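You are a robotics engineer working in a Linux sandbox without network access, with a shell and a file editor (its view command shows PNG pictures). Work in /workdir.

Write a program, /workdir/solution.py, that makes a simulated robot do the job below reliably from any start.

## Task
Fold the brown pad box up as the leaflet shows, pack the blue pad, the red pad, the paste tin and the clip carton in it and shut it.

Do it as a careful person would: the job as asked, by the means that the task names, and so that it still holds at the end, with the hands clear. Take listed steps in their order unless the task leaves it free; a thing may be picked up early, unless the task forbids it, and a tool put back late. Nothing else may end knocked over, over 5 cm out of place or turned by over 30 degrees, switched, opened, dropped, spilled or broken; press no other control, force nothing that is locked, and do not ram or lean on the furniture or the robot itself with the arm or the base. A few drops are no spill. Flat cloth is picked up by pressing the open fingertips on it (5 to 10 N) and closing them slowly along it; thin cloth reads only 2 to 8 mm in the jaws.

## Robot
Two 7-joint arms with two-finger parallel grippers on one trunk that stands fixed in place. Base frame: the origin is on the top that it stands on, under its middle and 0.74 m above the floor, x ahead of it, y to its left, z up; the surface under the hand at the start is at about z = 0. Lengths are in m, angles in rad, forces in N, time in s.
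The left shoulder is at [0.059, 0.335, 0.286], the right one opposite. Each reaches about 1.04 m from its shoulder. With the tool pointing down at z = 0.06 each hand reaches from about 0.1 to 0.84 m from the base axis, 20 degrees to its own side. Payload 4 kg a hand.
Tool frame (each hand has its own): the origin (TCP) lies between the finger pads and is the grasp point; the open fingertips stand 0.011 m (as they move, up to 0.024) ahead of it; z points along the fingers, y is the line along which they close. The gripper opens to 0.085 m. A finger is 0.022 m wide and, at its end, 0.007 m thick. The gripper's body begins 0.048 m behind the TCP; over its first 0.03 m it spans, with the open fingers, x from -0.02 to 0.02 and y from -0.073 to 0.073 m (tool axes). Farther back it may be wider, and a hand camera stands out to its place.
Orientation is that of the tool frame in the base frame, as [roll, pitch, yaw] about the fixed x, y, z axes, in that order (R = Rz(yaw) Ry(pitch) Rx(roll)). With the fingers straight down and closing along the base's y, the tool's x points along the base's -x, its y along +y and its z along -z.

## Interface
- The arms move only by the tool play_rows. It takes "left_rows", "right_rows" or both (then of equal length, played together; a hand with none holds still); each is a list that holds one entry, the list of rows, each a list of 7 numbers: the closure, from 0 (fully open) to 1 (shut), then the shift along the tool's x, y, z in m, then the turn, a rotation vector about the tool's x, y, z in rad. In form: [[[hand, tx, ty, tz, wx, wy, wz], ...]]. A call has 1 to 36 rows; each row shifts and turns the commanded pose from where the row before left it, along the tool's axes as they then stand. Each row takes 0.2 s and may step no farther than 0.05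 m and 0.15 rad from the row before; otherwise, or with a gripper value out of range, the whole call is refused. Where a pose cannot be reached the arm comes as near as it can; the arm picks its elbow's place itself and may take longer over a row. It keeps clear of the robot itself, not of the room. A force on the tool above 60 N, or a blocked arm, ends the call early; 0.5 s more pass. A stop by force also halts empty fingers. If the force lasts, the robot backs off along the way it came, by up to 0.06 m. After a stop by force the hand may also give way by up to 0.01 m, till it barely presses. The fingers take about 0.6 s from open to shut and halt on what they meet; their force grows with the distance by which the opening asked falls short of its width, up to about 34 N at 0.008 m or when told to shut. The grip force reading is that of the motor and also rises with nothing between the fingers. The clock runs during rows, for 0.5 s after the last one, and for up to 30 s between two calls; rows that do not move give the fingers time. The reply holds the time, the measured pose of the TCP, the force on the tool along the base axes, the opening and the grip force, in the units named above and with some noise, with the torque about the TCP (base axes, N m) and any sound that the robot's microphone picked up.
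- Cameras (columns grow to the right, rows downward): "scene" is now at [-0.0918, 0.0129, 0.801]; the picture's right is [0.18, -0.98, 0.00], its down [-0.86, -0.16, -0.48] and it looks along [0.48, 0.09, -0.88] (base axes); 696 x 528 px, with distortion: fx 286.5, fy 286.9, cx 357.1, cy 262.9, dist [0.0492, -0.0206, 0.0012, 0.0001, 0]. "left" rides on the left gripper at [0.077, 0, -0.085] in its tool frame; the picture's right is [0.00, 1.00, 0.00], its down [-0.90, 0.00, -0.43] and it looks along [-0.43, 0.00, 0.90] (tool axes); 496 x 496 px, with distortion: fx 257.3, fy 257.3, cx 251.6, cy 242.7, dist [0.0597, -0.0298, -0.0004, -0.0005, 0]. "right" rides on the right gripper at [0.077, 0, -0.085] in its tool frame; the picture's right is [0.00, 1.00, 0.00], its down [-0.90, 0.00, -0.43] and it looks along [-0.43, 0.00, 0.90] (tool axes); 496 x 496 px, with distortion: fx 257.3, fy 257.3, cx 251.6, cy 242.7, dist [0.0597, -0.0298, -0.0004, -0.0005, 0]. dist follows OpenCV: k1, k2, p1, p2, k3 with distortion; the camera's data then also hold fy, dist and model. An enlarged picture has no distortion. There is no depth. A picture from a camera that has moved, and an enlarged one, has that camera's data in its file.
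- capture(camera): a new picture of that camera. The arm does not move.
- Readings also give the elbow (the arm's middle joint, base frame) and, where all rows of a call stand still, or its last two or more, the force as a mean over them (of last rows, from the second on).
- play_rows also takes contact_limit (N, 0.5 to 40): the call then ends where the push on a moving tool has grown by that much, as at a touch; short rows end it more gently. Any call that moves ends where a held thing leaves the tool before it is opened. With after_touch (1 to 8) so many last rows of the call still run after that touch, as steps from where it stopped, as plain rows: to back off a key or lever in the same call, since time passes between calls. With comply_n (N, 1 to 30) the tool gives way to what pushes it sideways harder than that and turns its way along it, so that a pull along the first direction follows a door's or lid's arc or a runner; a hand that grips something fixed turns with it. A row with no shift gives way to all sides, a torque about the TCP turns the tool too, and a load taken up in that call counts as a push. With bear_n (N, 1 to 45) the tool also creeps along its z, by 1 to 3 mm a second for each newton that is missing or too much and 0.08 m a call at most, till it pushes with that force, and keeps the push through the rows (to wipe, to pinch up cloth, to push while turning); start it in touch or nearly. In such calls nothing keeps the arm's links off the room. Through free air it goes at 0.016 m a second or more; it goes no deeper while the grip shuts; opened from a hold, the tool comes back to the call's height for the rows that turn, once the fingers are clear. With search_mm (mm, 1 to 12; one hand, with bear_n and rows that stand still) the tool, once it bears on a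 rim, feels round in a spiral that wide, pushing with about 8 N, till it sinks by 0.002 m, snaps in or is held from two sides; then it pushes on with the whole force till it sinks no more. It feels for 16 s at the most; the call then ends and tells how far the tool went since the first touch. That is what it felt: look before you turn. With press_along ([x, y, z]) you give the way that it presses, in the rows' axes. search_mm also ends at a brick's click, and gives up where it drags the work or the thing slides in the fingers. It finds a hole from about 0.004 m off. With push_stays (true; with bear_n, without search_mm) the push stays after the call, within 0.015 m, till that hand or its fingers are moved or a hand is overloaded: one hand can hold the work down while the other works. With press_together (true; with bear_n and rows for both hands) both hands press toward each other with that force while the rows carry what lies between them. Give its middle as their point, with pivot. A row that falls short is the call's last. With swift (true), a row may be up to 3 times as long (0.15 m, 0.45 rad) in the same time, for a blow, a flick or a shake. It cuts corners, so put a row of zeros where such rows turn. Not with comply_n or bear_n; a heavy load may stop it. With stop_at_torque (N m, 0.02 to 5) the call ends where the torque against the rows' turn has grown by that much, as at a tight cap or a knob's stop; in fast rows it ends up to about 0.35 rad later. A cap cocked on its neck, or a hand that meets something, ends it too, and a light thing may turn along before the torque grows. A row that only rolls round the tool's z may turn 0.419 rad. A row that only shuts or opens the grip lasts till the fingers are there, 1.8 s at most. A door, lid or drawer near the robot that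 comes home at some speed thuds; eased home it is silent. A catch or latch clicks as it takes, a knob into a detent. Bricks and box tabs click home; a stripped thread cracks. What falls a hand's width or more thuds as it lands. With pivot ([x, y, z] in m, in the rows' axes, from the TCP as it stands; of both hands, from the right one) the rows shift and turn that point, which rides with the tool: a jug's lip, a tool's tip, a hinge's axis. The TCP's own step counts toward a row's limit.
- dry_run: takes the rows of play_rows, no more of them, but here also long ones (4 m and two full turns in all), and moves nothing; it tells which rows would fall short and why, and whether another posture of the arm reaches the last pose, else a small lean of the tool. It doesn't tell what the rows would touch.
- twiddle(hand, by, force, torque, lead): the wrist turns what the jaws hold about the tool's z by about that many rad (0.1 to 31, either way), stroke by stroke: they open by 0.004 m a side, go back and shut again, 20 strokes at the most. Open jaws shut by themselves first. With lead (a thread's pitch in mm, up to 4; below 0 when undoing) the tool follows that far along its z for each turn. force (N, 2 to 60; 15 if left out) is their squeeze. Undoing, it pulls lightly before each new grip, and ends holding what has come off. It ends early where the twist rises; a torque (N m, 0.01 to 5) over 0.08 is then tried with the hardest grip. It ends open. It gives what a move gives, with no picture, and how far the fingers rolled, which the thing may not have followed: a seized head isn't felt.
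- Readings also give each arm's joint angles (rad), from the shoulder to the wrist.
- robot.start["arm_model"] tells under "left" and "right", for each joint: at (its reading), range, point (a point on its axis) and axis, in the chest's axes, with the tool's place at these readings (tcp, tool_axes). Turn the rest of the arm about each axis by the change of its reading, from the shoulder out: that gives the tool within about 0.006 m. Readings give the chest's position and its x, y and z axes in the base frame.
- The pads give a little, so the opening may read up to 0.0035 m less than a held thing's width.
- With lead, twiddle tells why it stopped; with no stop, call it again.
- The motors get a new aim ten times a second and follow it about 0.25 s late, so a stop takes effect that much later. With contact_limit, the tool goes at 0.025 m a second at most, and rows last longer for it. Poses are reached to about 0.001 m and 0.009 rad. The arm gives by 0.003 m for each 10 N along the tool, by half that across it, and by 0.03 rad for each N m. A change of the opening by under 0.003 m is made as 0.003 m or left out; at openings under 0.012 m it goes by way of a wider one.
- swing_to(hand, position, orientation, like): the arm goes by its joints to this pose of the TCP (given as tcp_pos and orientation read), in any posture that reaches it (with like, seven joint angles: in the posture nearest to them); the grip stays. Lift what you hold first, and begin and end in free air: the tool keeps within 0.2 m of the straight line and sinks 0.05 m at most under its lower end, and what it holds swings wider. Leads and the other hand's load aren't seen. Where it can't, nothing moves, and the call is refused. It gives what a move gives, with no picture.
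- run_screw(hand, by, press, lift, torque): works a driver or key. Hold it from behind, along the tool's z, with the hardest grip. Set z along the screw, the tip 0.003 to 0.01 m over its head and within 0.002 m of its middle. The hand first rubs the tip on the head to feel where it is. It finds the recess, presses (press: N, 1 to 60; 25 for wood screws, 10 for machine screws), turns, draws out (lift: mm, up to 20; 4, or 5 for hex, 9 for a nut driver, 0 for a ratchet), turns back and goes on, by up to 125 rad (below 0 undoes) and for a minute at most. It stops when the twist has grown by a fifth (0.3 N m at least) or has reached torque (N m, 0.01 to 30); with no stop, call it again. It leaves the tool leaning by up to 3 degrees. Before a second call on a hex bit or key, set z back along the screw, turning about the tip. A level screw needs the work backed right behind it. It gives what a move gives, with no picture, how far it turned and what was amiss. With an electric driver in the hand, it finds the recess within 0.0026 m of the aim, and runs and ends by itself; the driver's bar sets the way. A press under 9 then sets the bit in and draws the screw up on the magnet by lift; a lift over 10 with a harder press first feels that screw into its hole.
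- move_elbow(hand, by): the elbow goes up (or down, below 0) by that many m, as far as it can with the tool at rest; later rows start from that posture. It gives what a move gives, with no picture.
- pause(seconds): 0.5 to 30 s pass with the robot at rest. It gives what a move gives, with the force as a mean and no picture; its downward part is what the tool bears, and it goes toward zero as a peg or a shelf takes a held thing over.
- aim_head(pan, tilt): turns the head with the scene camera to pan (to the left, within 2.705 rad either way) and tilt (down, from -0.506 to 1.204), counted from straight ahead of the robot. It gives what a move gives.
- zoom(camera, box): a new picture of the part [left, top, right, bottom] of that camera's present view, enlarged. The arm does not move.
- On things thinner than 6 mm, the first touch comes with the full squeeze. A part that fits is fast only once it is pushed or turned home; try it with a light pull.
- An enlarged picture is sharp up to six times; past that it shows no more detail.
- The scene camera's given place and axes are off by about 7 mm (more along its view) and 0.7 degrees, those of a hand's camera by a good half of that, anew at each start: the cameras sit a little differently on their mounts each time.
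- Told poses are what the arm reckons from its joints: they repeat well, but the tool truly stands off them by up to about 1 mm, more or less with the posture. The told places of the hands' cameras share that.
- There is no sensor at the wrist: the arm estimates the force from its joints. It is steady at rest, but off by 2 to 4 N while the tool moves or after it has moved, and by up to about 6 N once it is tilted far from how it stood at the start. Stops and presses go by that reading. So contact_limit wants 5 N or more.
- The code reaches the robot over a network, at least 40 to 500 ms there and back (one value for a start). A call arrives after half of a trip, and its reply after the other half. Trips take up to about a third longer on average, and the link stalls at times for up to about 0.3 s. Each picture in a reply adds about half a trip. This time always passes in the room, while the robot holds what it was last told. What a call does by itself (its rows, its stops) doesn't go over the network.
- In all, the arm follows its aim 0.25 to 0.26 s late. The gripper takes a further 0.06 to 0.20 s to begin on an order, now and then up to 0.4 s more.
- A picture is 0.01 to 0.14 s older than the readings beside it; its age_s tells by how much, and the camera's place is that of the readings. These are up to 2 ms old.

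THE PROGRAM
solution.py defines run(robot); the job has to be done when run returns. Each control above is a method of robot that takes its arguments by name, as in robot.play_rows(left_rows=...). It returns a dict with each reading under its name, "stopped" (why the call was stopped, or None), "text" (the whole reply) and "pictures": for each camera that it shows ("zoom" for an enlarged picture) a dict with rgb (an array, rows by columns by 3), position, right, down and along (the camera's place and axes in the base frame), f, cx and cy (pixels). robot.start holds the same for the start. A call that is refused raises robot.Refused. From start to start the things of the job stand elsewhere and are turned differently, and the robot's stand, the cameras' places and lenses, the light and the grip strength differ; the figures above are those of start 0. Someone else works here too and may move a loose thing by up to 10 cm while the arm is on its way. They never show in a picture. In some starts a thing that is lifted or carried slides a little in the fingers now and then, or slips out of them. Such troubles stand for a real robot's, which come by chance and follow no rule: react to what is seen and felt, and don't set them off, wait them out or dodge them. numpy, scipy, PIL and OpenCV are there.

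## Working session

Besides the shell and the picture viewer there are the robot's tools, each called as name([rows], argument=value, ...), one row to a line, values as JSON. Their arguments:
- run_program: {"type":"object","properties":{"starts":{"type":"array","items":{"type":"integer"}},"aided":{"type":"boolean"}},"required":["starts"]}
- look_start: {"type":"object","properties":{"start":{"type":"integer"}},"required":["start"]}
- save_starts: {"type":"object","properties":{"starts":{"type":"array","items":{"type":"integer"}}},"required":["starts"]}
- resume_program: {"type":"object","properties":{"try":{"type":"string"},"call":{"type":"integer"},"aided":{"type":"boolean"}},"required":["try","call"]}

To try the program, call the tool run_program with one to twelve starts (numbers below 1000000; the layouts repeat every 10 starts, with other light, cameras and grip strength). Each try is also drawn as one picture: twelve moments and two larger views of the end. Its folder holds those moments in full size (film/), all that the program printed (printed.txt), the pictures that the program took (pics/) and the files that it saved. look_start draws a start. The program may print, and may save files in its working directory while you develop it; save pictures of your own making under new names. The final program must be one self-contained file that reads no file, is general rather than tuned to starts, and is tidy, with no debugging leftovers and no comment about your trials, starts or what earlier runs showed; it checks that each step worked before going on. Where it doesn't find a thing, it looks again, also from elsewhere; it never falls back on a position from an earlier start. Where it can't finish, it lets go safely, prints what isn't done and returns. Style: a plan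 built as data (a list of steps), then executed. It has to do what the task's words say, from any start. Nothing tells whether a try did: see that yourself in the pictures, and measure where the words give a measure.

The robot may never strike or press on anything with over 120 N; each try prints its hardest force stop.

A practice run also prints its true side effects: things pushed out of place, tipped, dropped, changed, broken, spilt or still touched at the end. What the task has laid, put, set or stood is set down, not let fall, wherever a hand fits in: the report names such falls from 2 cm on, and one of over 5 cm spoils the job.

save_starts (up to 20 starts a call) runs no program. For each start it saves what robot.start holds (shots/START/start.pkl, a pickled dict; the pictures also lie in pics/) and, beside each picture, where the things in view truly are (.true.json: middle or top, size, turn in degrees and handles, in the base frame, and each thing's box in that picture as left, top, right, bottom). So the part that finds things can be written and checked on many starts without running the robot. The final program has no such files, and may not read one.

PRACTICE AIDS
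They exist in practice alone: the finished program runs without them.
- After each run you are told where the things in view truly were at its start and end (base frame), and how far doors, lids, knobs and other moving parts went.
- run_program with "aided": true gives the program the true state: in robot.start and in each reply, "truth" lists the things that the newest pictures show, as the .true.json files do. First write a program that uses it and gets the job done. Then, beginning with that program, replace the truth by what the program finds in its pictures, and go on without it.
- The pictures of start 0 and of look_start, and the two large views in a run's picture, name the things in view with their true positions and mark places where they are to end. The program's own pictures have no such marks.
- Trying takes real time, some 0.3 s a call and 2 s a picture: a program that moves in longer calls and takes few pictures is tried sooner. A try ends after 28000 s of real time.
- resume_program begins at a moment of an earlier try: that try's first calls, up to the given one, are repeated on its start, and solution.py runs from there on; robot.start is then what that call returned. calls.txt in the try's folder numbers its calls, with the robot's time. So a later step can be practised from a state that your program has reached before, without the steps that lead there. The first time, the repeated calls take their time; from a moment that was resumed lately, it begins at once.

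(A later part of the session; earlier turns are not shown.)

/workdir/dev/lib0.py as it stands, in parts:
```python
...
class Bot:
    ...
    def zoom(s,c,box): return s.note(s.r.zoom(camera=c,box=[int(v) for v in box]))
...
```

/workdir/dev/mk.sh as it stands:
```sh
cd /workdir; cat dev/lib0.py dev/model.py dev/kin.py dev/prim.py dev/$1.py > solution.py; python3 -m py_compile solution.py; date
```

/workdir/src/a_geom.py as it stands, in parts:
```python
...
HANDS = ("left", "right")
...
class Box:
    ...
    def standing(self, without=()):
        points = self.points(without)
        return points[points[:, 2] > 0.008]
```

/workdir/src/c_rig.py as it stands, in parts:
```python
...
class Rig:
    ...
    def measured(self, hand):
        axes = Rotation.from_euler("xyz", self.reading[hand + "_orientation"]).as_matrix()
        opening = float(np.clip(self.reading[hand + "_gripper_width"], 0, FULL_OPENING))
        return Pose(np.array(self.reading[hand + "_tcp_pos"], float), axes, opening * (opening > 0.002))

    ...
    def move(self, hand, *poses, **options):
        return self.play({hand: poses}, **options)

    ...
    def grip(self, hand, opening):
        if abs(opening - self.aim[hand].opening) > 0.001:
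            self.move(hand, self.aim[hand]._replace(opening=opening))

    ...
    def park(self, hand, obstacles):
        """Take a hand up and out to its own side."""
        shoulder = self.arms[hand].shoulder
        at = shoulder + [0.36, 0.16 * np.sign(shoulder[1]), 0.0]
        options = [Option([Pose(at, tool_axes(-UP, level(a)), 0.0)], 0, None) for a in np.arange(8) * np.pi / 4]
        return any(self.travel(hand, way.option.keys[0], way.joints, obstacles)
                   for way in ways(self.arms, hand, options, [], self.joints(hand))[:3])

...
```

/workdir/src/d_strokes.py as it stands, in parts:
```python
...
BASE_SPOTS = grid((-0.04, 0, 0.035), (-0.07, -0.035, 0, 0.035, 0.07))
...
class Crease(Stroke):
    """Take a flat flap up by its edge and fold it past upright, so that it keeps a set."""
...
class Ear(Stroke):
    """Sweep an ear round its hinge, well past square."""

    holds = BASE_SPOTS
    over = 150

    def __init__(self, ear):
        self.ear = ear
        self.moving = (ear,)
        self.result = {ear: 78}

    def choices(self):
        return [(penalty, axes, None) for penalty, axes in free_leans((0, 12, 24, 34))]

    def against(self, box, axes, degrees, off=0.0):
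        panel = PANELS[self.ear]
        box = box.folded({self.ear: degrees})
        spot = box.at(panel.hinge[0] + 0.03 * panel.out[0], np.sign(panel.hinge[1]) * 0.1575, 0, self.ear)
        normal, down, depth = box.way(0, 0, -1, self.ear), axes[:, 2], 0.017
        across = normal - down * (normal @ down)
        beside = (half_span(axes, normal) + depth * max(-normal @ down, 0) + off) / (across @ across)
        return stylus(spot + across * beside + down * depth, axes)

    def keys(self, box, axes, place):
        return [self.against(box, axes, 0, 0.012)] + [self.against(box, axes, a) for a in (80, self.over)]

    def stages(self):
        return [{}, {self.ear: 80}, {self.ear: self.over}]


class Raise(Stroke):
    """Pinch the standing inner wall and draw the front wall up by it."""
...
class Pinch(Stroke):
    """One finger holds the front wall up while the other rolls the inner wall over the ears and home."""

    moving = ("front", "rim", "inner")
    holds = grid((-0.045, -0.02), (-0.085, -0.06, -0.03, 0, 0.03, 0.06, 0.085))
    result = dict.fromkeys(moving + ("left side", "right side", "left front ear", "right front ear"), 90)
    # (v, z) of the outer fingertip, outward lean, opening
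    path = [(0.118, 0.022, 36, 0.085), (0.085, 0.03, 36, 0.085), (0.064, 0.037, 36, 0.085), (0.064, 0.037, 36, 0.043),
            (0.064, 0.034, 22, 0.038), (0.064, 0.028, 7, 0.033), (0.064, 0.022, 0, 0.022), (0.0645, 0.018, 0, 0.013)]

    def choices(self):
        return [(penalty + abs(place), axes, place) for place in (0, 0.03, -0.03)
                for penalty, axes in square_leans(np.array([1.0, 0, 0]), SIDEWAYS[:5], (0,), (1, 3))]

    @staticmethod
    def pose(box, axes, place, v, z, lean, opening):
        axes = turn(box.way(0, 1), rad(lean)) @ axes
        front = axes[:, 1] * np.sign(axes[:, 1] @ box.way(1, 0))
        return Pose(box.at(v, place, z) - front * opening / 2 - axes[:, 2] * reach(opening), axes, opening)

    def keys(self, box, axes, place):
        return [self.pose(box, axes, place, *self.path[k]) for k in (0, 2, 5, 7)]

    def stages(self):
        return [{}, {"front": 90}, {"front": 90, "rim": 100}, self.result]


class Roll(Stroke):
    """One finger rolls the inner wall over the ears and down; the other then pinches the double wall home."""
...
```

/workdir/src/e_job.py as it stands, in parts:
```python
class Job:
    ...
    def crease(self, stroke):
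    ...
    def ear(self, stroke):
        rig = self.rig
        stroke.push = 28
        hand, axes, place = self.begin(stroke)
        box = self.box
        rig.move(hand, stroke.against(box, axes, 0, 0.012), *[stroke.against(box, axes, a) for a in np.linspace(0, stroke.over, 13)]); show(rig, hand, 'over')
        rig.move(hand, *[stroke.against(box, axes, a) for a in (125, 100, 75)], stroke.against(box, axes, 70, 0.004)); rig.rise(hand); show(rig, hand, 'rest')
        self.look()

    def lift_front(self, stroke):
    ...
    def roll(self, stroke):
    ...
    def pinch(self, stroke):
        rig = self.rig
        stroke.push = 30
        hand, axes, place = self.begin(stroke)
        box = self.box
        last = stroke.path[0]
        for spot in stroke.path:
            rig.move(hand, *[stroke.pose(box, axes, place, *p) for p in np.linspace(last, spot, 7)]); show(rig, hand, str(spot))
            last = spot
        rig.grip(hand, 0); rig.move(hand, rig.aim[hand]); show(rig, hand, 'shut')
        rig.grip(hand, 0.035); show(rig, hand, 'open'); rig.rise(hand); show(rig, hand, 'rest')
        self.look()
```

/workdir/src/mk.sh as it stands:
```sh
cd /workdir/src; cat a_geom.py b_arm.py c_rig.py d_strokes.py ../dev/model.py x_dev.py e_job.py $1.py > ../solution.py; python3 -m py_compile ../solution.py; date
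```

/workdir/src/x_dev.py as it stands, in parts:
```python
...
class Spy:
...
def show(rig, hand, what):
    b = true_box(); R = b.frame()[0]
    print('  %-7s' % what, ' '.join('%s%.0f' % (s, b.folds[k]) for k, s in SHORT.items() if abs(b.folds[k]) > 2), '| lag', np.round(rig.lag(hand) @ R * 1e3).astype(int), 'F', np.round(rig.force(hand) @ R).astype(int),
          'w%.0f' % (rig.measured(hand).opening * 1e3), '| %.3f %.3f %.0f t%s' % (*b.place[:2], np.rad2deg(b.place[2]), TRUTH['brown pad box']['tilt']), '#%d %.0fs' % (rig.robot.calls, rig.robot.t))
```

```bash
cd /workdir; grep -v -E "refused|room" runs/027_start0/printed.txt | head -64 | cut -c1-150
```

```text
Crease left side plan 1.1s ['0.2', '0.2', '0.3', '0.3']
   left z[ 0.  0. -1.] x[0. 1. 0.] 0 c0.1 right z[ 0.  0. -1.] x[-1.  0.  0.] (0, -0.035) c0.1
  held     | lag [ 0  0 13] F [-4 -7 34] w0 | 0.308 -0.007 -13 t0 #9 13s
  touch    | lag [-1  7  0] F [ 4 14  0] w0 | 0.308 -0.007 -13 t0 #10 15s
  lifted  lS66 | lag [0 4 5] F [-1 10 13] w0 | 0.308 -0.007 -13 t0 #11 19s
  free    lS30 | lag [ 0  1 -1] F [0 0 1] w0 | 0.308 -0.007 -13 t0 #12 20s
  over    lS138 lfe-5 lbe-5 | lag [0 3 2] F [0 6 5] w0 | 0.308 -0.007 -13 t0 #13 24s
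  pressed lS161 lfe-78 lbe-78 | lag [ 0 -3 10] F [-4 -1 23] w0 | 0.309 -0.007 -13 t0 #18 29s
  rest    lS89 lfe-37 lbe-37 | lag [0 0 0] F [ 0 -1  1] w0 | 0.309 -0.006 -13 t0 #20 32s
Crease right side plan 1.1s ['0.3', '0.3', '0.4', '0.4']
   right z[-0.26  0.   -0.97] x[ 0.  1. -0.] 0.04 c0.2 left z[ 0.  0. -1.] x[0. 1. 0.] (0.035, 0.07) c0.0
  held    lS89 lfe-37 lbe-37 | lag [ 0  0 14] F [-8  5 32] w0 | 0.309 -0.007 -13 t0 #29 45s
  touch   lS89 lfe-37 lbe-37 | lag [ 0 -7  0] F [  3 -15   4] w0 | 0.309 -0.006 -13 t0 #30 47s
  lifted  lS89 rS64 lfe-37 lbe-37 | lag [ 0 -5  3] F [  0 -10  10] w0 | 0.309 -0.006 -14 t0 #31 51s
  free    lS89 rS29 lfe-37 lbe-37 | lag [0 0 0] F [0 0 0] w0 | 0.309 -0.006 -14 t0 #32 52s
  over    lS89 rS137 lfe-37 rfe-4 lbe-37 rbe-4 | lag [ 0 -3  1] F [ 0 -8  2] w0 | 0.309 -0.006 -14 t0 #33 56s
  pressed lS89 rS157 lfe-37 rfe-60 lbe-37 rbe-66 | lag [ 1  3 10] F [-1 -1 23] w0 | 0.309 -0.006 -14 t0 #38 61s
  rest    lS89 rS87 lfe-37 rfe-29 lbe-37 rbe-31 | lag [0 0 1] F [0 0 0] w0 | 0.309 -0.006 -14 t0 #40 64s
Ear left front ear plan 1.1s ['0.3', '0.3', '0.3', '0.4']
   left z[ 0.  0. -1.] x[0. 1. 0.] None c0.0 right z[ 0.  0. -1.] x[-1.  0.  0.] (0, -0.035) c0.1
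  held    lS89 rS87 lfe-37 rfe-29 lbe-37 rbe-31 | lag [ 0  0 11] F [-4 -7 29] w0 | 0.309 -0.006 -14 t0 #49 77s
  over    lS146 rS87 lfe-30 rfe-29 lbe-36 rbe-31 | lag [ 3 -2  3] F [ 3 -4  4] w0 | 0.309 -0.006 -13 t0 #50 81s
  rest    lS89 rS87 lfe-14 rfe-29 lbe-37 rbe-31 | lag [ 0 -1  0] F [-1 -2  0] w0 | 0.311 -0.005 -14 t0 #52 83s
Ear left back ear plan 1.1s ['0.3', '0.5', '0.5', '0.5']
   left z[-0.21  0.   -0.98] x[ 0.  1. -0.] None c0.1 right z[ 0.  0. -1.] x[-1.  0.  0.] (0, -0.035) c0.0
  held    lS89 rS87 lfe-14 rfe-29 lbe-37 rbe-31 | lag [ 0  0 11] F [-3 -7 29] w0 | 0.311 -0.005 -14 t0 #61 94s
  over    lS144 rS87 lfe-24 rfe-29 lbe-24 rbe-31 | lag [-1 -2  2] F [-4 -3  9] w0 | 0.317 -0.004 -16 t0 #62 98s
  rest    lS89 rS87 lfe-24 rfe-29 lbe-14 rbe-31 | lag [0 0 0] F [ 3 -1 -2] w0 | 0.316 -0.004 -15 t0 #64 100s
Ear right front ear plan 1.4s ['0.2', '0.3', '0.3', '0.3']
   right z[ 0.  0. -1.] x[-1.  0.  0.] None c0.0 left z[ 0.  0. -1.] x[0. 1. 0.] (0, 0.035) c0.0
  held    lS89 rS87 lfe-23 rfe-29 lbe-14 rbe-31 | lag [ 0  1 11] F [-5  3 26] w0 | 0.316 -0.004 -16 t0 #73 112s
  over    lS89 rS133 lfe-23 rfe-13 lbe-14 rbe-30 | lag [7 4 3] F [12  4  3] w0 | 0.305 -0.005 -20 t0 #74 116s
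  rest    lS89 rS87 lfe-23 rfe-13 lbe-14 rbe-30 | lag [0 0 0] F [ 1  0 -1] w0 | 0.306 -0.005 -20 t0 #76 119s
Ear right back ear plan 1.3s ['0.4', '0.5', '0.6', '0.6']
   left z[ 0.21 -0.   -0.98] x[ 1.  -0.   0.2] None c0.2 right z[ 0.  0. -1.] x[-1.  0.  0.] (0.035, 0.035) c0.0
  held    lS89 rS87 lfe-23 rfe-13 lbe-14 rbe-30 | lag [ 0  1 12] F [-2 -8 25] w0 | 0.307 -0.004 -20 t0 #86 133s
  over    lS89 rS143 lfe-23 rfe-21 lbe-14 rbe-21 | lag [-2 -2  1] F [-4 -1  6] w0 | 0.310 -0.002 -20 t0 #87 137s
  rest    lS89 rS87 lfe-23 rfe-21 lbe-14 rbe-11 | lag [0 0 0] F [2 0 1] w0 | 0.308 -0.001 -21 t0 #89 140s
Crease rim plan 2.5s ['0.2', '0.3', '0.3', '0.3']
   left z[ 0.  0. -1.] x[1. 0. 0.] 0 c0.2 right z[ 0.  0. -1.] x[-1.  0.  0.] (-0.04, 0) c0.0
  held    lS89 rS87 lfe-23 rfe-19 lbe-14 rbe-11 | lag [ 0  0 14] F [-3 -9 32] w0 | 0.308 -0.001 -21 t0 #101 164s
  touch   lS89 rS87 lfe-23 rfe-19 lbe-14 rbe-11 | lag [5 0 2] F [10 -1 -2] w0 | 0.308 -0.001 -21 t0 #102 166s
  lifted  R52 I14 lS88 rS87 lfe-23 rfe-19 lbe-14 rbe-11 | lag [5 0 4] F [7 0 6] w0 | 0.307 -0.001 -21 t0 #103 170s
  free    R22 lS88 rS87 lfe-23 rfe-19 lbe-14 rbe-11 | lag [0 0 0] F [0 1 0] w0 | 0.307 -0.001 -21 t0 #104 171s
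  over    F12 R108 I10 lS88 rS87 lfe-23 rfe-19 lbe-14 rbe-11 | lag [4 0 2] F [ 8 -1  2] w0 | 0.307 -0.001 -21 t0 #105 174s
  rest    R54 lS88 rS87 lfe-23 rfe-19 lbe-14 rbe-11 | lag [0 0 1] F [1 0 0] w0 | 0.307 0.000 -21 t0 #107 178s
Raise front plan 5.0s ['1.6', '1.7', '1.7', '1.7']
   right z[ 0.  0. -1.] x[-0. -1.  0.] -0.06 c0.4 left z[-0.   -0.26 -0.97] x[ 1. -0.  0.] (-0.02, 0.03) c0.3
  held    R54 lS88 rS87 lfe-23 rfe-19 lbe-14 rbe-11 | lag [ 0  0 15] F [-7  4 37] w0 | 0.308 -0.001 -21 t0 #120 209s
  round   R46 lS88 rS87 lfe-23 rfe-19 lbe-14 rbe-11 | lag [5 0 4] F [ 6 -2  8] w47 | 0.308 -0.001 -21 t0 #121 210s
  pinched R50 lS88 rS87 lfe-23 rfe-19 lbe-14 rbe-11 | lag [0 0 1] F [ 1 -1 -1] w0 | 0.308 -0.001 -21 t0 #122 213s
  F25     R50 lS88 rS87 lfe-23 rfe-19 lbe-14 rbe-11 | lag [0 0 0] F [ 0  0 -1] w0 | 0.308 -0.001 -21 t0 #123 214s
  F50     R50 lS88 rS87 lfe-23 rfe-19 lbe-14 rbe-11 | lag [0 0 0] F [ 1 -1  0] w0 | 0.308 -0.001 -21 t0 #124 215s
  F75     R50 lS88 rS87 lfe-23 rfe-19 lbe-14 rbe-11 | lag [0 0 0] F [ 0 -2 -1] w0 | 0.308 -0.001 -21 t0 #125 217s
  F100    R50 lS88 rS87 lfe-23 rfe-19 lbe-14 rbe-11 | lag [0 0 1] F [ 1  0 -1] w0 | 0.308 -0.001 -21 t0 #126 218s
  back    R50 lS88 rS87 lfe-23 rfe-19 lbe-14 rbe-11 | lag [1 1 0] F [ 0 -1 -1] w0 | 0.308 -0.001 -21 t0 #127 220s
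  open    R50 lS88 rS87 lfe-23 rfe-19 lbe-14 rbe-11 | lag [0 0 0] F [ 0  0 -1] w40 | 0.308 -0.001 -21 t0 #128 221s
  rest    R50 lS88 rS87 lfe-23 rfe-19 lbe-14 rbe-11 | lag [-1  0  1] F [ 1 -2 -1] w40 | 0.308 -0.001 -21 t0 #129 222s
Roll front plan 4.1s ['0.5', '0.6', '0.6', '0.6']
   left z[ 0.  0. -1.] x[-0. -1.  0.] 0.03 c0.1 right z[ 0.18  0.18 -0.97] x[-0.7 -0.7 -0.3] (-0.045, 0) c0.2
  held    R50 lS88 rS87 lfe-23 rfe-19 lbe-14 rbe-11 | lag [ 0  0 14] F [-1 -9 35] w0 | 0.308 -0.001 -21 t0 #146 244s
  (0.12, 0.02) R38 lS88 rS87 lfe-23 rfe-19 lbe-14 rbe-11 | lag [0 0 1] F [-1  1  2] w0 | 0.308 -0.001 -21 t0 #147 248s
  (0.085, 0.025) R41 lS88 rS87 lfe-23 rfe-19 lbe-14 rbe-11 | lag [0 0 0] F [ 1  1 -1] w0 | 0.308 0.000 -21 t0 #148 250s
  (0.068, 0.03) R41 lS88 rS87 lfe-23 rfe-19 lbe-14 rbe-11 | lag [0 0 0] F [2 0 0] w0 | 0.308 0.000 -21 t0 #149 251s
```

```bash
cd /workdir; grep -v -E "refused|room" runs/027_start6/printed.txt | sed -n '1,18p;39,50p' | cut -c1-150
```

```text
Crease left side plan 1.1s ['0.3', '0.4', '0.5', '0.5']
   left z[-0.26  0.   -0.97] x[0. 1. 0.] -0.04 c0.2 right z[ 0.  0. -1.] x[-1.  0.  0.] (0.035, -0.035) c0.1
  held     | lag [ 0  0 14] F [-5 -4 34] w0 | 0.272 -0.043 16 t0 #9 12s
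  touch    | lag [0 6 0] F [ 3 12  2] w0 | 0.272 -0.043 16 t0 #10 15s
  lifted  lS64 | lag [0 4 4] F [ 1  9 12] w0 | 0.272 -0.043 16 t0 #11 18s
  free    lS29 | lag [0 0 0] F [ 1 -1  2] w0 | 0.272 -0.043 16 t0 #12 19s
  over    lS137 lfe-4 lbe-4 | lag [0 3 2] F [1 7 3] w0 | 0.272 -0.043 16 t0 #13 23s
  pressed lS158 lfe-61 lbe-69 | lag [ 0 -4 16] F [-3  0 37] w0 | 0.273 -0.043 16 t0 #18 28s
  rest    lS88 lfe-30 lbe-34 | lag [0 1 0] F [ 0 -1 -2] w0 | 0.273 -0.043 16 t0 #20 31s
Crease right side plan 1.0s ['0.3', '0.4', '0.4', '0.4']
   right z[ 0.  0. -1.] x[0. 1. 0.] 0.04 c0.1 left z[-0.26  0.   -0.97] x[ 0.  1. -0.] (0.035, 0.07) c0.2
  held    lS88 lfe-30 lbe-34 | lag [ 0  0 15] F [-2  5 36] w0 | 0.273 -0.043 16 t0 #30 47s
  touch   lS88 lfe-30 lbe-34 | lag [ 0 -6  1] F [  1 -15  -1] w0 | 0.273 -0.043 16 t0 #31 49s
  lifted  lS88 rS71 lfe-30 lbe-34 | lag [ 0 -1  0] F [ 0 -5  3] w0 | 0.273 -0.043 16 t0 #32 53s
  free    lS88 rS33 lfe-30 lbe-34 | lag [0 0 0] F [ 0  0 -1] w0 | 0.273 -0.043 16 t0 #33 54s
  over    lS88 rS138 lfe-30 rfe-6 lbe-34 rbe-6 | lag [ 0 -3  2] F [  0 -10   4] w0 | 0.273 -0.043 16 t0 #34 58s
  pressed lS88 rS161 lfe-30 rfe-76 lbe-34 rbe-79 | lag [ 0  3 13] F [-7  1 31] w0 | 0.273 -0.043 16 t0 #39 63s
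  rest    lS88 rS89 lfe-30 rfe-38 lbe-34 rbe-39 | lag [0 0 1] F [ 0  1 -1] w0 | 0.273 -0.043 16 t0 #41 66s
  rest    lS88 rS90 lfe-11 rfe-11 lbe-13 rbe-10 | lag [-1  1 -1] F [ 0 -2 -1] w0 | 0.274 -0.036 6 t0 #92 153s
Crease rim plan 2.8s ['0.3', '0.3', '0.3', '0.3']
   left z[ 0.   -0.26 -0.97] x[1. 0. 0.] 0 c0.2 right z[ 0.  0. -1.] x[-1.  0.  0.] (-0.04, 0) c0.1
  held    lS88 rS90 lfe-11 rfe-16 lbe-13 rbe-10 | lag [ 0  0 13] F [-3 -4 33] w0 | 0.274 -0.037 6 t0 #112 189s
  touch   lS88 rS90 lfe-11 rfe-16 lbe-13 rbe-10 | lag [8 0 2] F [11 -3  0] w0 | 0.274 -0.037 6 t0 #113 192s
  lifted  F3 R49 I14 lS88 rS90 lfe-13 rfe-16 lbe-13 rbe-10 | lag [6 0 4] F [10 -1  2] w0 | 0.273 -0.037 6 t0 #114 195s
  free    R20 lS88 rS90 lfe-13 rfe-16 lbe-13 rbe-10 | lag [1 0 1] F [ 1 -1  0] w0 | 0.273 -0.037 6 t0 #115 196s
  over    F2 R157 I9 lS88 rS89 lfe-13 rfe-16 lbe-13 rbe-10 | lag [1 0 3] F [ 3 -4  3] w0 | 0.273 -0.037 6 t0 #116 200s
  rest    R81 lS88 rS89 lfe-13 rfe-16 lbe-13 rbe-10 | lag [0 0 1] F [ 1 -2  0] w0 | 0.273 -0.037 6 t0 #118 203s
Raise front plan 5.4s ['1.4', '1.6', '1.7', '1.8']
   left z[ 0.    0.26 -0.97] x[-0.  -1.  -0.3] -0.06 c0.3 right z[ 0.33 -0.33 -0.88] x[-0.7 -0.7 -0. ] (0.005, 0) c0.7
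  held    R81 lS88 rS89 lfe-13 rfe-16 lbe-13 rbe-10 | lag [-1  0 12] F [-4 -1 32] w0 | 0.273 -0.037 6 t0 #127 219s
```

```bash
cd /workdir/src; python3 - <<'E'
s=open('d_strokes.py').read()
s=s.replace('''0.03 * panel.out[0], np.sign(panel.hinge[1]) * 0.1575''','''0.034 * panel.out[0], np.sign(panel.hinge[1]) * 0.1575''').replace("axes[:, 2], 0.017","axes[:, 2], 0.022")
s=s.replace('''        return [self.against(box, axes, 0, 0.012)] + [self.against(box, axes, a) for a in (80, self.over)]

    def stages(self):
        return [{}, {self.ear: 80}, {self.ear: self.over}]''','''        return [self.against(box, axes, self.back, 0.004)] + [self.against(box, axes, a) for a in (10, 80, self.over)]

    def stages(self):
        return [{}, {self.ear: 10}, {self.ear: 80}, {self.ear: self.over}]''').replace("    over = 150\n","    back, over = -58, 150\n")
open('d_strokes.py','w').write(s)
s=open('e_job.py').read()
s=s.replace("rig.move(hand, stroke.against(box, axes, 0, 0.012), *[stroke.against(box, axes, a) for a in np.linspace(0, stroke.over, 13)]); show(rig, hand, 'over')",
"rig.move(hand, stroke.against(box, axes, stroke.back, 0.004), *[stroke.against(box, axes, a) for a in np.linspace(-45, 40, 6)]); show(rig, hand, 'half')\n        rig.move(hand, *[stroke.against(box, axes, a) for a in np.linspace(55, stroke.over, 8)]); show(rig, hand, 'over')")
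open('e_job.py','w').write(s)
E
cat > m2.py <<'E'
def run(robot):
    robot = Spy(robot); robot.capture(camera='scene'); robot.capture(camera='left'); robot.capture(camera='right')
    job = Job(robot)
    for s in ('left front', 'left back', 'right front', 'right back'):
        job.ear(Ear(s + ' ear'))
    job.crease(Crease("rim", 0.047, (0, 0.03, -0.03), 140, BASE_SPOTS, ("front", "inner")))
    job.lift_front(Raise())
    job.roll(Roll())
    robot.zoom(camera='scene', box=[310,200,460,340])
    job.pinch(Pinch())
    robot.zoom(camera='scene', box=[310,200,460,340])
E
sh mk.sh m2; sed -n 38,44p ../runs/027_start0/calls.txt
```

```text
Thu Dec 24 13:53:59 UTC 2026
38 60.8 s play_rows
39 62.7 s play_rows
40 63.8 s play_rows
41 66.3 s play_rows
42 70.0 s swing_to
43 71.6 s swing_to
44 72.5 s play_rows
```

resume_program(try="027_start0", call=40, aided=true)

```text
start 0: the program ran to its end; ended at 321 s after 146 calls; force stops 0; side effects: pad box is still touched; picture: runs/028_start0/film.png
truly, at the start (base frame, m): brown pad box middle [0.308, -0.007, 0.002], turned 77.0 degrees; blue pad middle [0.428, 0.268, 0.021], turned 95.0 degrees; brown pad box inside top [0.307, -0.006, 0.003], turned 77.0 degrees; red pad middle [0.351, 0.264, 0.021], turned 90.0 degrees; paste tin middle [0.272, 0.261, 0.023], turned 101.0 degrees; clip carton middle [0.197, 0.257, 0.023], turned 97.0 degrees; brown pad box front wall middle [0.392, -0.026, 0.002], turned to -0.0 degrees (shut 90.0, open 0.0); brown pad box wall top middle [0.416, -0.032, 0.002], turned to -0.0 degrees (shut 90.0, open 0.0); brown pad box inner wall middle [0.44, -0.038, 0.002], turned to -0.0 degrees (shut 90.0, open 0.0); brown pad box right front ear middle [0.426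, 0.11, 0.002], turned to -0.0 degrees (shut 90.0, open 0.0); brown pad box left front ear middle [0.362, -0.164, 0.002], turned to -0.0 degrees (shut 90.0, open 0.0); brown pad box right side middle [0.341, 0.13, 0.002], turned to 0.0 degrees (shut 90.0, open 0.0); brown pad box back wall middle [0.225, 0.013, 0.002], turned to -0.0 degrees (shut 90.0, open 0.0); brown pad box left side middle [0.276, -0.143, 0.002], turned to 0.0 degrees (shut 90.0, open 0.0); brown pad box right back ear middle [0.258, 0.15, 0.002], turned to 0.0 degrees (shut 90.0, open 0.0); brown pad box left back ear middle [0.193, -0.124, 0.002], turned to 0.0 degrees (shut 90.0, open 0.0)
truly, at the end (base frame, m): brown pad box middle [0.311, -0.004, 0.001], turned 77.0 degrees; blue pad middle [0.428, 0.268, 0.021], turned 94.0 degrees; brown pad box inside top [0.31, -0.004, 0.003], turned 77.0 degrees; red pad middle [0.351, 0.265, 0.021], turned 89.0 degrees; paste tin middle [0.272, 0.261, 0.023], turned 100.0 degrees; clip carton middle [0.197, 0.258, 0.023], turned 96.0 degrees; brown pad box back wall middle [0.228, 0.016, 0.002], turned to 0.4 degrees (shut 90.0, open 0.0); brown pad box left back ear middle [0.224, -0.082, 0.024], turned to 75.9 degrees (shut 90.0, open 0.0); brown pad box inner wall middle [0.38, -0.02, 0.052], turned to 33.2 degrees (shut 90.0, open 0.0); brown pad box wall top middle [0.399, -0.025, 0.038], turned to 63.5 degrees (shut 90.0, open 0.0); brown pad box left side middle [0.283, -0.121, 0.023], turned to 86.9 degrees (shut 90.0, open 0.0); brown pad box front wall middle [0.387, -0.022, 0.018], turned to 50.2 degrees (shut 90.0, open 0.0); brown pad box right front ear middle [0.394, 0.072, 0.024], turned to 85.7 degrees (shut 90.0, open 0.0); brown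 pad box lid middle [0.149, 0.034, 0.002], turned to -0.2 degrees (shut 90.0, open 0.0); brown pad box right back ear middle [0.269, 0.105, 0.023], turned to 76.6 degrees (shut 90.0, open 0.0); brown pad box left front ear middle [0.351, -0.109, 0.024], turned to 84.4 degrees (shut 90.0, open 0.0)
truly, parts that move: brown pad box front wall turns from 90 (shut) to 0 (open) degrees: -0 at the start, -0.1 to 92.4 on the way, 50.2 at the end; brown pad box wall top turns from 90 (shut) to 0 (open) degrees: -0 at the start, -0 to 125.2 on the way, 63.5 at the end; brown pad box inner wall turns from 90 (shut) to 0 (open) degrees: -0 at the start, -4.1 to 60.9 on the way, 33.2 at the end; brown pad box right front ear turns from 90 (shut) to 0 (open) degrees: -0 at the start, -77.7 to 147.9 on the way, 85.7 at the end; brown pad box left front ear turns from 90 (shut) to 0 (open) degrees: -0 at the start, -59.7 to 148.1 on the way, 84.4 at the end; brown pad box right side turns from 90 (shut) to 0 (open) degrees: 0 at the start, 0 to 160.8 on the way, 90 at the end; brown pad box back wall turns from 90 (shut) to 0 (open) degrees: -0 at the start, -0 to 0.5 on the way, 0.4 at the end; brown pad box left side turns from 90 (shut) to 0 (open) degrees: 0 at the start, 0 to 156.9 on the way, 86.9 at the end
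 (0.04, 0.012) F88 R98 I59 lS90 rS90 lfe95 rfe90 lbe77 rbe76 | lag [-8 -1  7] F [-15   0  20] w0 | 0.310 -0.005 -14 t0 #118 276s
  (0.046, 0.011) F88 R98 I59 lS90 rS90 lfe95 rfe90 lbe77 rbe76 | lag [-12  -1   9] F [-23   2  25] w0 | 0.311 -0.005 -14 t0 #119 277s
  (0.03, 0.02) F88 R97 I46 lS90 rS90 lfe95 rfe90 lbe77 rbe76 | lag [-1  0  2] F [-2 -2  3] w0 | 0.312 -0.005 -13 t0 #120 278s
  (0.02, 0.04) F73 R80 I35 lS90 rS90 lfe95 rfe88 lbe77 rbe76 | lag [0 1 1] F [2 0 1] w0 | 0.312 -0.005 -13 t0 #121 280s
  (0.0, 0.06) F49 R64 I30 lS88 rS87 lfe95 rfe84 lbe77 rbe76 | lag [0 1 0] F [ 0  0 -1] w0 | 0.312 -0.005 -13 t0 #122 282s
  rest    F49 R64 I30 lS88 rS87 lfe95 rfe84 lbe77 rbe76 | lag [ -1   6 -17] F [  4   3 -36] w0 | 0.311 -0.005 -14 t0 #123 283s
Pinch front plan 3.2s ['0.6', '0.6', '0.6', '0.6']
   left z[ 0.  0. -1.] x[-0. -1.  0.] 0.03 c0.2 right z[ 0.26 -0.   -0.97] x[-0. -1. -0.] (-0.045, -0.03) c0.2
  held    F49 R64 I30 lS88 rS87 lfe86 rfe84 lbe77 rbe76 | lag [ 0  0 11] F [-1 -6 29] w0 | 0.311 -0.005 -13 t0 #133 298s
  (0.118, 0.022, 36, 0.085) F49 R64 I30 lS88 rS87 lfe86 rfe84 lbe77 rbe76 | lag [-1  0  0] F [ 2  1 -1] w85 | 0.311 -0.004 -13 t0 #134 300s
  (0.085, 0.03, 36, 0.085) F56 R63 I30 lS88 rS86 lfe86 rfe84 lbe77 rbe76 | lag [0 0 0] F [ 2  0 -2] w85 | 0.311 -0.004 -13 t0 #135 302s
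  (0.064, 0.037, 36, 0.085) F88 R62 I30 lS87 rS85 lfe89 rfe84 lbe77 rbe76 | lag [ 1  1 -1] F [ 5  0 -4] w85 | 0.311 -0.004 -13 t0 #136 304s
  (0.064, 0.037, 36, 0.043) F88 R62 I30 lS88 rS86 lfe89 rfe84 lbe77 rbe76 | lag [1 0 1] F [3 1 0] w44 | 0.311 -0.004 -13 t0 #137 306s
  (0.064, 0.034, 22, 0.038) F88 R62 I30 lS88 rS86 lfe89 rfe84 lbe77 rbe76 | lag [1 0 0] F [3 0 0] w39 | 0.311 -0.004 -13 t0 #138 308s
  (0.064, 0.028, 7, 0.033) F90 R82 I35 lS89 rS88 lfe90 rfe93 lbe77 rbe76 | lag [1 0 1] F [ 5 -1  1] w34 | 0.311 -0.004 -13 t0 #139 310s
  (0.064, 0.022, 0, 0.022) F90 R97 I46 lS90 rS90 lfe90 rfe92 lbe77 rbe76 | lag [1 0 2] F [ 3 -1  6] w23 | 0.311 -0.004 -13 t0 #140 313s
  (0.0645, 0.018, 0, 0.013) F90 R98 I58 lS90 rS90 lfe90 rfe90 lbe77 rbe76 | lag [-1  0  4] F [-2 -1  9] w18 | 0.311 -0.004 -13 t0 #141 315s
  shut    F88 R97 I61 lS90 rS90 lfe90 rfe90 lbe77 rbe76 | lag [-1  0  5] F [ 1  0 12] w18 | 0.311 -0.004 -13 t0 #143 317s
  open    F88 R94 I42 lS90 rS90 lfe89 rfe89 lbe77 rbe76 | lag [-1  0  5] F [-1  0  1] w36 | 0.311 -0.004 -13 t0 #144 319s
  rest    F50 R64 I33 lS90 rS87 lfe86 rfe84 lbe77 rbe76 | lag [0 0 0] F [ 0 -2  0] w35 | 0.311 -0.004 -13 t0 #145 320s
```

```bash
cd /workdir; grep -v -E "refused|room|held|plan" runs/028_start0/printed.txt | cut -c1-130 | head -64
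```

```text
   left z[ 0.  0. -1.] x[0. 1. 0.] None c0.0 right z[ 0.  0. -1.] x[-1.  0.  0.] (0, -0.035) c0.1
  half    lS92 rS87 lfe38 rfe-29 lbe-37 rbe-31 | lag [0 0 0] F [0 0 1] w0 | 0.309 -0.006 -14 t0 #13 82s
  over    lS84 rS87 lfe148 rfe-29 lbe-37 rbe-31 | lag [0 0 0] F [-1 -2 -1] w0 | 0.309 -0.006 -14 t0 #14 84s
  rest    lS81 rS87 lfe75 rfe-29 lbe-37 rbe-31 | lag [0 0 1] F [ 1  0 -1] w0 | 0.309 -0.006 -13 t0 #16 87s
   left z[-0.15  0.15 -0.98] x[-0.7  0.7  0.2] None c0.3 right z[ 0.  0. -1.] x[-1.  0.  0.] (0.035, -0.07) c0.0
  half    lS90 rS87 lfe75 rfe-29 lbe29 rbe-31 | lag [0 0 0] F [-1  0 -1] w0 | 0.309 -0.006 -13 t0 #26 103s
  over    lS77 rS87 lfe75 rfe-29 lbe152 rbe-31 | lag [1 1 0] F [-2  1 -1] w0 | 0.310 -0.006 -13 t0 #27 105s
  rest    lS74 rS87 lfe75 rfe-29 lbe77 rbe-31 | lag [0 0 0] F [ 1  0 -2] w0 | 0.310 -0.006 -13 t0 #29 108s
   right z[ 0.  0. -1.] x[-1.  0.  0.] None c0.1 left z[ 0.  0. -1.] x[0. 1. 0.] (0, 0.035) c0.1
  half    lS74 rS93 lfe75 rfe36 lbe77 rbe-31 | lag [ 0 -1  0] F [ 0 -3  0] w0 | 0.310 -0.006 -14 t0 #39 124s
  over    lS74 rS81 lfe75 rfe148 lbe77 rbe-31 | lag [0 1 0] F [ 1  0 -1] w0 | 0.310 -0.006 -14 t0 #40 126s
  rest    lS74 rS80 lfe75 rfe76 lbe77 rbe-31 | lag [0 1 0] F [ 0 -1 -1] w0 | 0.310 -0.006 -14 t0 #42 129s
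   left z[ 0.21 -0.   -0.98] x[ 1.  -0.   0.2] None c0.2 right z[-0.26  0.   -0.97] x[-1.   0.   0.3] (0.035, 0.035) c0.3
  half    lS74 rS92 lfe75 rfe76 lbe77 rbe33 | lag [-1  0  0] F [ 0 -1  2] w0 | 0.310 -0.006 -14 t0 #54 151s
  over    lS74 rS80 lfe75 rfe76 lbe77 rbe150 | lag [0 0 0] F [-2  0  1] w0 | 0.310 -0.006 -14 t0 #55 153s
  rest    lS74 rS79 lfe75 rfe76 lbe77 rbe76 | lag [0 0 0] F [0 1 0] w0 | 0.310 -0.006 -14 t0 #57 156s
   left z[ 0.  0. -1.] x[1. 0. 0.] -0.03 c0.2 right z[ 0.  0. -1.] x[-1.  0.  0.] (-0.04, -0.035) c0.1
  touch   lS74 rS79 lfe75 rfe76 lbe77 rbe76 | lag [6 0 2] F [8 1 0] w0 | 0.310 -0.006 -14 t0 #69 181s
  lifted  F3 R49 I15 lS74 rS79 lfe75 rfe76 lbe77 rbe76 | lag [6 1 5] F [8 0 3] w0 | 0.310 -0.005 -14 t0 #70 185s
  free    R21 lS74 rS79 lfe75 rfe76 lbe77 rbe76 | lag [1 1 1] F [ 1 -1  1] w0 | 0.310 -0.005 -14 t0 #71 186s
  over    F8 R125 I8 lS74 rS80 lfe85 rfe85 lbe77 rbe76 | lag [3 1 2] F [6 0 1] w0 | 0.310 -0.005 -14 t0 #72 190s
  rest    R64 lS74 rS80 lfe75 rfe76 lbe77 rbe76 | lag [ 0  0 -1] F [-2  0  1] w0 | 0.310 -0.005 -14 t0 #74 194s
   right z[ 0.  0. -1.] x[-0. -1.  0.] -0.06 c0.4 left z[-0.   -0.26 -0.97] x[ 1. -0.  0.] (-0.02, 0.03) c0.3
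  round   R64 lS77 rS80 lfe75 rfe76 lbe77 rbe76 | lag [0 0 0] F [ 0 -1  0] w46 | 0.310 -0.005 -14 t0 #87 225s
  pinched F2 R85 I3 lS77 rS80 lfe75 rfe76 lbe77 rbe76 | lag [0 0 0] F [ 0 -1  0] w3 | 0.310 -0.005 -14 t0 #88 228s
  F25     F26 R68 lS77 rS80 lfe75 rfe76 lbe77 rbe76 | lag [ 0  0 -1] F [ 0  1 -6] w3 | 0.310 -0.005 -14 t0 #89 229s
  F50     F50 R53 lS77 rS78 lfe76 rfe77 lbe77 rbe76 | lag [ 0  0 -2] F [ 3 -2 -7] w3 | 0.310 -0.006 -14 t0 #90 230s
  F75     F73 R38 I-2 lS77 rS78 lfe85 rfe85 lbe77 rbe76 | lag [ 2  0 -2] F [  3  -2 -10] w3 | 0.310 -0.006 -14 t0 #91 232s
  F100    F92 R27 I-4 lS77 rS78 lfe99 rfe100 lbe77 rbe76 | lag [ 5 -1 -1] F [ 9 -3 -9] w3 | 0.310 -0.006 -14 t0 #92 233s
  back    F60 R45 lS77 rS78 lfe80 rfe81 lbe77 rbe76 | lag [ 0 -1 -1] F [-1 -4 -5] w3 | 0.310 -0.006 -14 t0 #93 235s
  open    F45 R50 lS77 rS78 lfe75 rfe76 lbe77 rbe76 | lag [ 0  0 -2] F [ 0 -1 -1] w41 | 0.310 -0.006 -14 t0 #94 237s
  rest    F45 R50 lS77 rS78 lfe75 rfe76 lbe77 rbe76 | lag [0 0 0] F [ 1 -1 -2] w41 | 0.310 -0.006 -14 t0 #95 238s
   left z[ 0.  0. -1.] x[-0. -1.  0.] -0.03 c0.1 right z[ 0.26 -0.   -0.97] x[-0. -1. -0.] (-0.045, 0.03) c0.2
  (0.12, 0.02) F45 R56 lS77 rS78 lfe75 rfe76 lbe77 rbe76 | lag [0 0 0] F [1 0 1] w0 | 0.310 -0.005 -14 t0 #107 262s
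  (0.085, 0.025) F69 R63 lS77 rS78 lfe83 rfe83 lbe77 rbe76 | lag [2 0 2] F [5 1 0] w0 | 0.310 -0.005 -14 t0 #108 264s
  (0.068, 0.03) F92 R56 lS79 rS79 lfe105 rfe105 lbe77 rbe76 | lag [2 0 0] F [ 5  0 -4] w0 | 0.310 -0.005 -14 t0 #109 265s
  (0.066, 0.045) F84 R56 lS80 rS80 lfe90 rfe91 lbe77 rbe76 | lag [1 0 0] F [2 1 1] w0 | 0.310 -0.005 -14 t0 #110 266s
  (0.056, 0.056) F78 R64 lS80 rS80 lfe90 rfe87 lbe77 rbe76 | lag [0 0 0] F [ 1 -1  0] w0 | 0.310 -0.005 -14 t0 #111 268s
  (0.04, 0.058) F82 R71 lS82 rS82 lfe92 rfe92 lbe77 rbe76 | lag [0 0 1] F [0 0 1] w0 | 0.310 -0.005 -14 t0 #112 269s
  (0.03, 0.054) F87 R76 I3 lS84 rS84 lfe98 rfe98 lbe77 rbe76 | lag [1 0 1] F [3 2 2] w0 | 0.310 -0.005 -14 t0 #113 270s
  (0.026, 0.046) F88 R87 I4 lS88 rS88 lfe95 rfe96 lbe77 rbe76 | lag [0 0 1] F [2 0 2] w0 | 0.310 -0.005 -14 t0 #114 271s
  (0.026, 0.036) F86 R97 I9 lS90 rS90 lfe95 rfe89 lbe77 rbe76 | lag [1 0 3] F [-1  1  8] w0 | 0.310 -0.005 -14 t0 #115 272s
  (0.029, 0.026) F88 R98 I26 lS90 rS90 lfe95 rfe90 lbe77 rbe76 | lag [0 0 5] F [-3  2 10] w0 | 0.310 -0.005 -14 t0 #116 274s
  (0.034, 0.018) F88 R98 I47 lS90 rS90 lfe95 rfe90 lbe77 rbe76 | lag [-2  0  8] F [-5  3 15] w0 | 0.310 -0.005 -14 t0 #117 275s
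  (0.04, 0.012) F88 R98 I59 lS90 rS90 lfe95 rfe90 lbe77 rbe76 | lag [-8 -1  7] F [-15   0  20] w0 | 0.310 -0.005 -14 t0 #118 276s
  (0.046, 0.011) F88 R98 I59 lS90 rS90 lfe95 rfe90 lbe77 rbe76 | lag [-12  -1   9] F [-23   2  25] w0 | 0.311 -0.005 -14 t0 #119 2
  (0.03, 0.02) F88 R97 I46 lS90 rS90 lfe95 rfe90 lbe77 rbe76 | lag [-1  0  2] F [-2 -2  3] w0 | 0.312 -0.005 -13 t0 #120 278s
  (0.02, 0.04) F73 R80 I35 lS90 rS90 lfe95 rfe88 lbe77 rbe76 | lag [0 1 1] F [2 0 1] w0 | 0.312 -0.005 -13 t0 #121 280s
  (0.0, 0.06) F49 R64 I30 lS88 rS87 lfe95 rfe84 lbe77 rbe76 | lag [0 1 0] F [ 0  0 -1] w0 | 0.312 -0.005 -13 t0 #122 282s
  rest    F49 R64 I30 lS88 rS87 lfe95 rfe84 lbe77 rbe76 | lag [ -1   6 -17] F [  4   3 -36] w0 | 0.311 -0.005 -14 t0 #123 283s
   left z[ 0.  0. -1.] x[-0. -1.  0.] 0.03 c0.2 right z[ 0.26 -0.   -0.97] x[-0. -1. -0.] (-0.045, -0.03) c0.2
  (0.118, 0.022, 36, 0.085) F49 R64 I30 lS88 rS87 lfe86 rfe84 lbe77 rbe76 | lag [-1  0  0] F [ 2  1 -1] w85 | 0.311 -0.004 -13 t0 
  (0.085, 0.03, 36, 0.085) F56 R63 I30 lS88 rS86 lfe86 rfe84 lbe77 rbe76 | lag [0 0 0] F [ 2  0 -2] w85 | 0.311 -0.004 -13 t0 #135
  (0.064, 0.037, 36, 0.085) F88 R62 I30 lS87 rS85 lfe89 rfe84 lbe77 rbe76 | lag [ 1  1 -1] F [ 5  0 -4] w85 | 0.311 -0.004 -13 t0 
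  (0.064, 0.037, 36, 0.043) F88 R62 I30 lS88 rS86 lfe89 rfe84 lbe77 rbe76 | lag [1 0 1] F [3 1 0] w44 | 0.311 -0.004 -13 t0 #137 3
  (0.064, 0.034, 22, 0.038) F88 R62 I30 lS88 rS86 lfe89 rfe84 lbe77 rbe76 | lag [1 0 0] F [3 0 0] w39 | 0.311 -0.004 -13 t0 #138 3
  (0.064, 0.028, 7, 0.033) F90 R82 I35 lS89 rS88 lfe90 rfe93 lbe77 rbe76 | lag [1 0 1] F [ 5 -1  1] w34 | 0.311 -0.004 -13 t0 #139
  (0.064, 0.022, 0, 0.022) F90 R97 I46 lS90 rS90 lfe90 rfe92 lbe77 rbe76 | lag [1 0 2] F [ 3 -1  6] w23 | 0.311 -0.004 -13 t0 #140
  (0.0645, 0.018, 0, 0.013) F90 R98 I58 lS90 rS90 lfe90 rfe90 lbe77 rbe76 | lag [-1  0  4] F [-2 -1  9] w18 | 0.311 -0.004 -13 t0 
  shut    F88 R97 I61 lS90 rS90 lfe90 rfe90 lbe77 rbe76 | lag [-1  0  5] F [ 1  0 12] w18 | 0.311 -0.004 -13 t0 #143 317s
  open    F88 R94 I42 lS90 rS90 lfe89 rfe89 lbe77 rbe76 | lag [-1  0  5] F [-1  0  1] w36 | 0.311 -0.004 -13 t0 #144 319s
  rest    F50 R64 I33 lS90 rS87 lfe86 rfe84 lbe77 rbe76 | lag [0 0 0] F [ 0 -2  0] w35 | 0.311 -0.004 -13 t0 #145 320s
```

```bash
cd /workdir/src; python3 - <<'E'
s=open('d_strokes.py').read()
s=s.replace("(0.064, 0.022, 0, 0.022), (0.0645, 0.018, 0, 0.013)]","(0.064, 0.018, 0, 0.029), (0.0645, 0.006, 0, 0.029)]")
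open('d_strokes.py','w').write(s)
s=open('e_job.py').read()
s=s.replace('''        rig.grip(hand, 0); rig.move(hand, rig.aim[hand]); show(rig, hand, 'shut')
''','''        for w in (0.022, 0.016, 0.01):
            rig.move(hand, *[stroke.pose(box, axes, place, 0.0655, 0.006, 0, w)] * 3); show(rig, hand, 'w%.3f' % w)
        rig.grip(hand, 0); rig.move(hand, rig.aim[hand]); show(rig, hand, 'shut')
        for lean in (5, 10, 15, 0):
            if rig.measured(hand).opening < 0.012: break
            rig.move(hand, *[stroke.pose(box, axes, place, 0.0655, 0.006, lean, rig.measured(hand).opening)._replace(opening=0)] * 3); show(rig, hand, 'lean%d' % lean)
''')
open('e_job.py','w').write(s)
E
cat > m2.py <<'E'
def run(robot):
    robot = Spy(robot); robot.capture(camera='scene'); robot.capture(camera='left'); robot.capture(camera='right')
    job = Job(robot)
    job.pinch(Pinch())
    for h in HANDS: job.rig.park(h, job.box.standing())
    robot.zoom(camera='scene', box=[310,200,460,340])
E
sh mk.sh m2; grep -n -B3 -A3 zoom ../runs/028_start0/calls.txt | head -12
```

```text
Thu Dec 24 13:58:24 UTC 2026
161-161 280.1 s play_rows
162-162 281.8 s play_rows
163-163 282.9 s play_rows
164:164 283.2 s zoom
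165-165 286.6 s play_rows
166-166 290.2 s swing_to
167-167 291.6 s swing_to
--
183-183 316.8 s play_rows
184-184 318.8 s play_rows
185-185 320.1 s play_rows
186:186 320.3 s zoom
```

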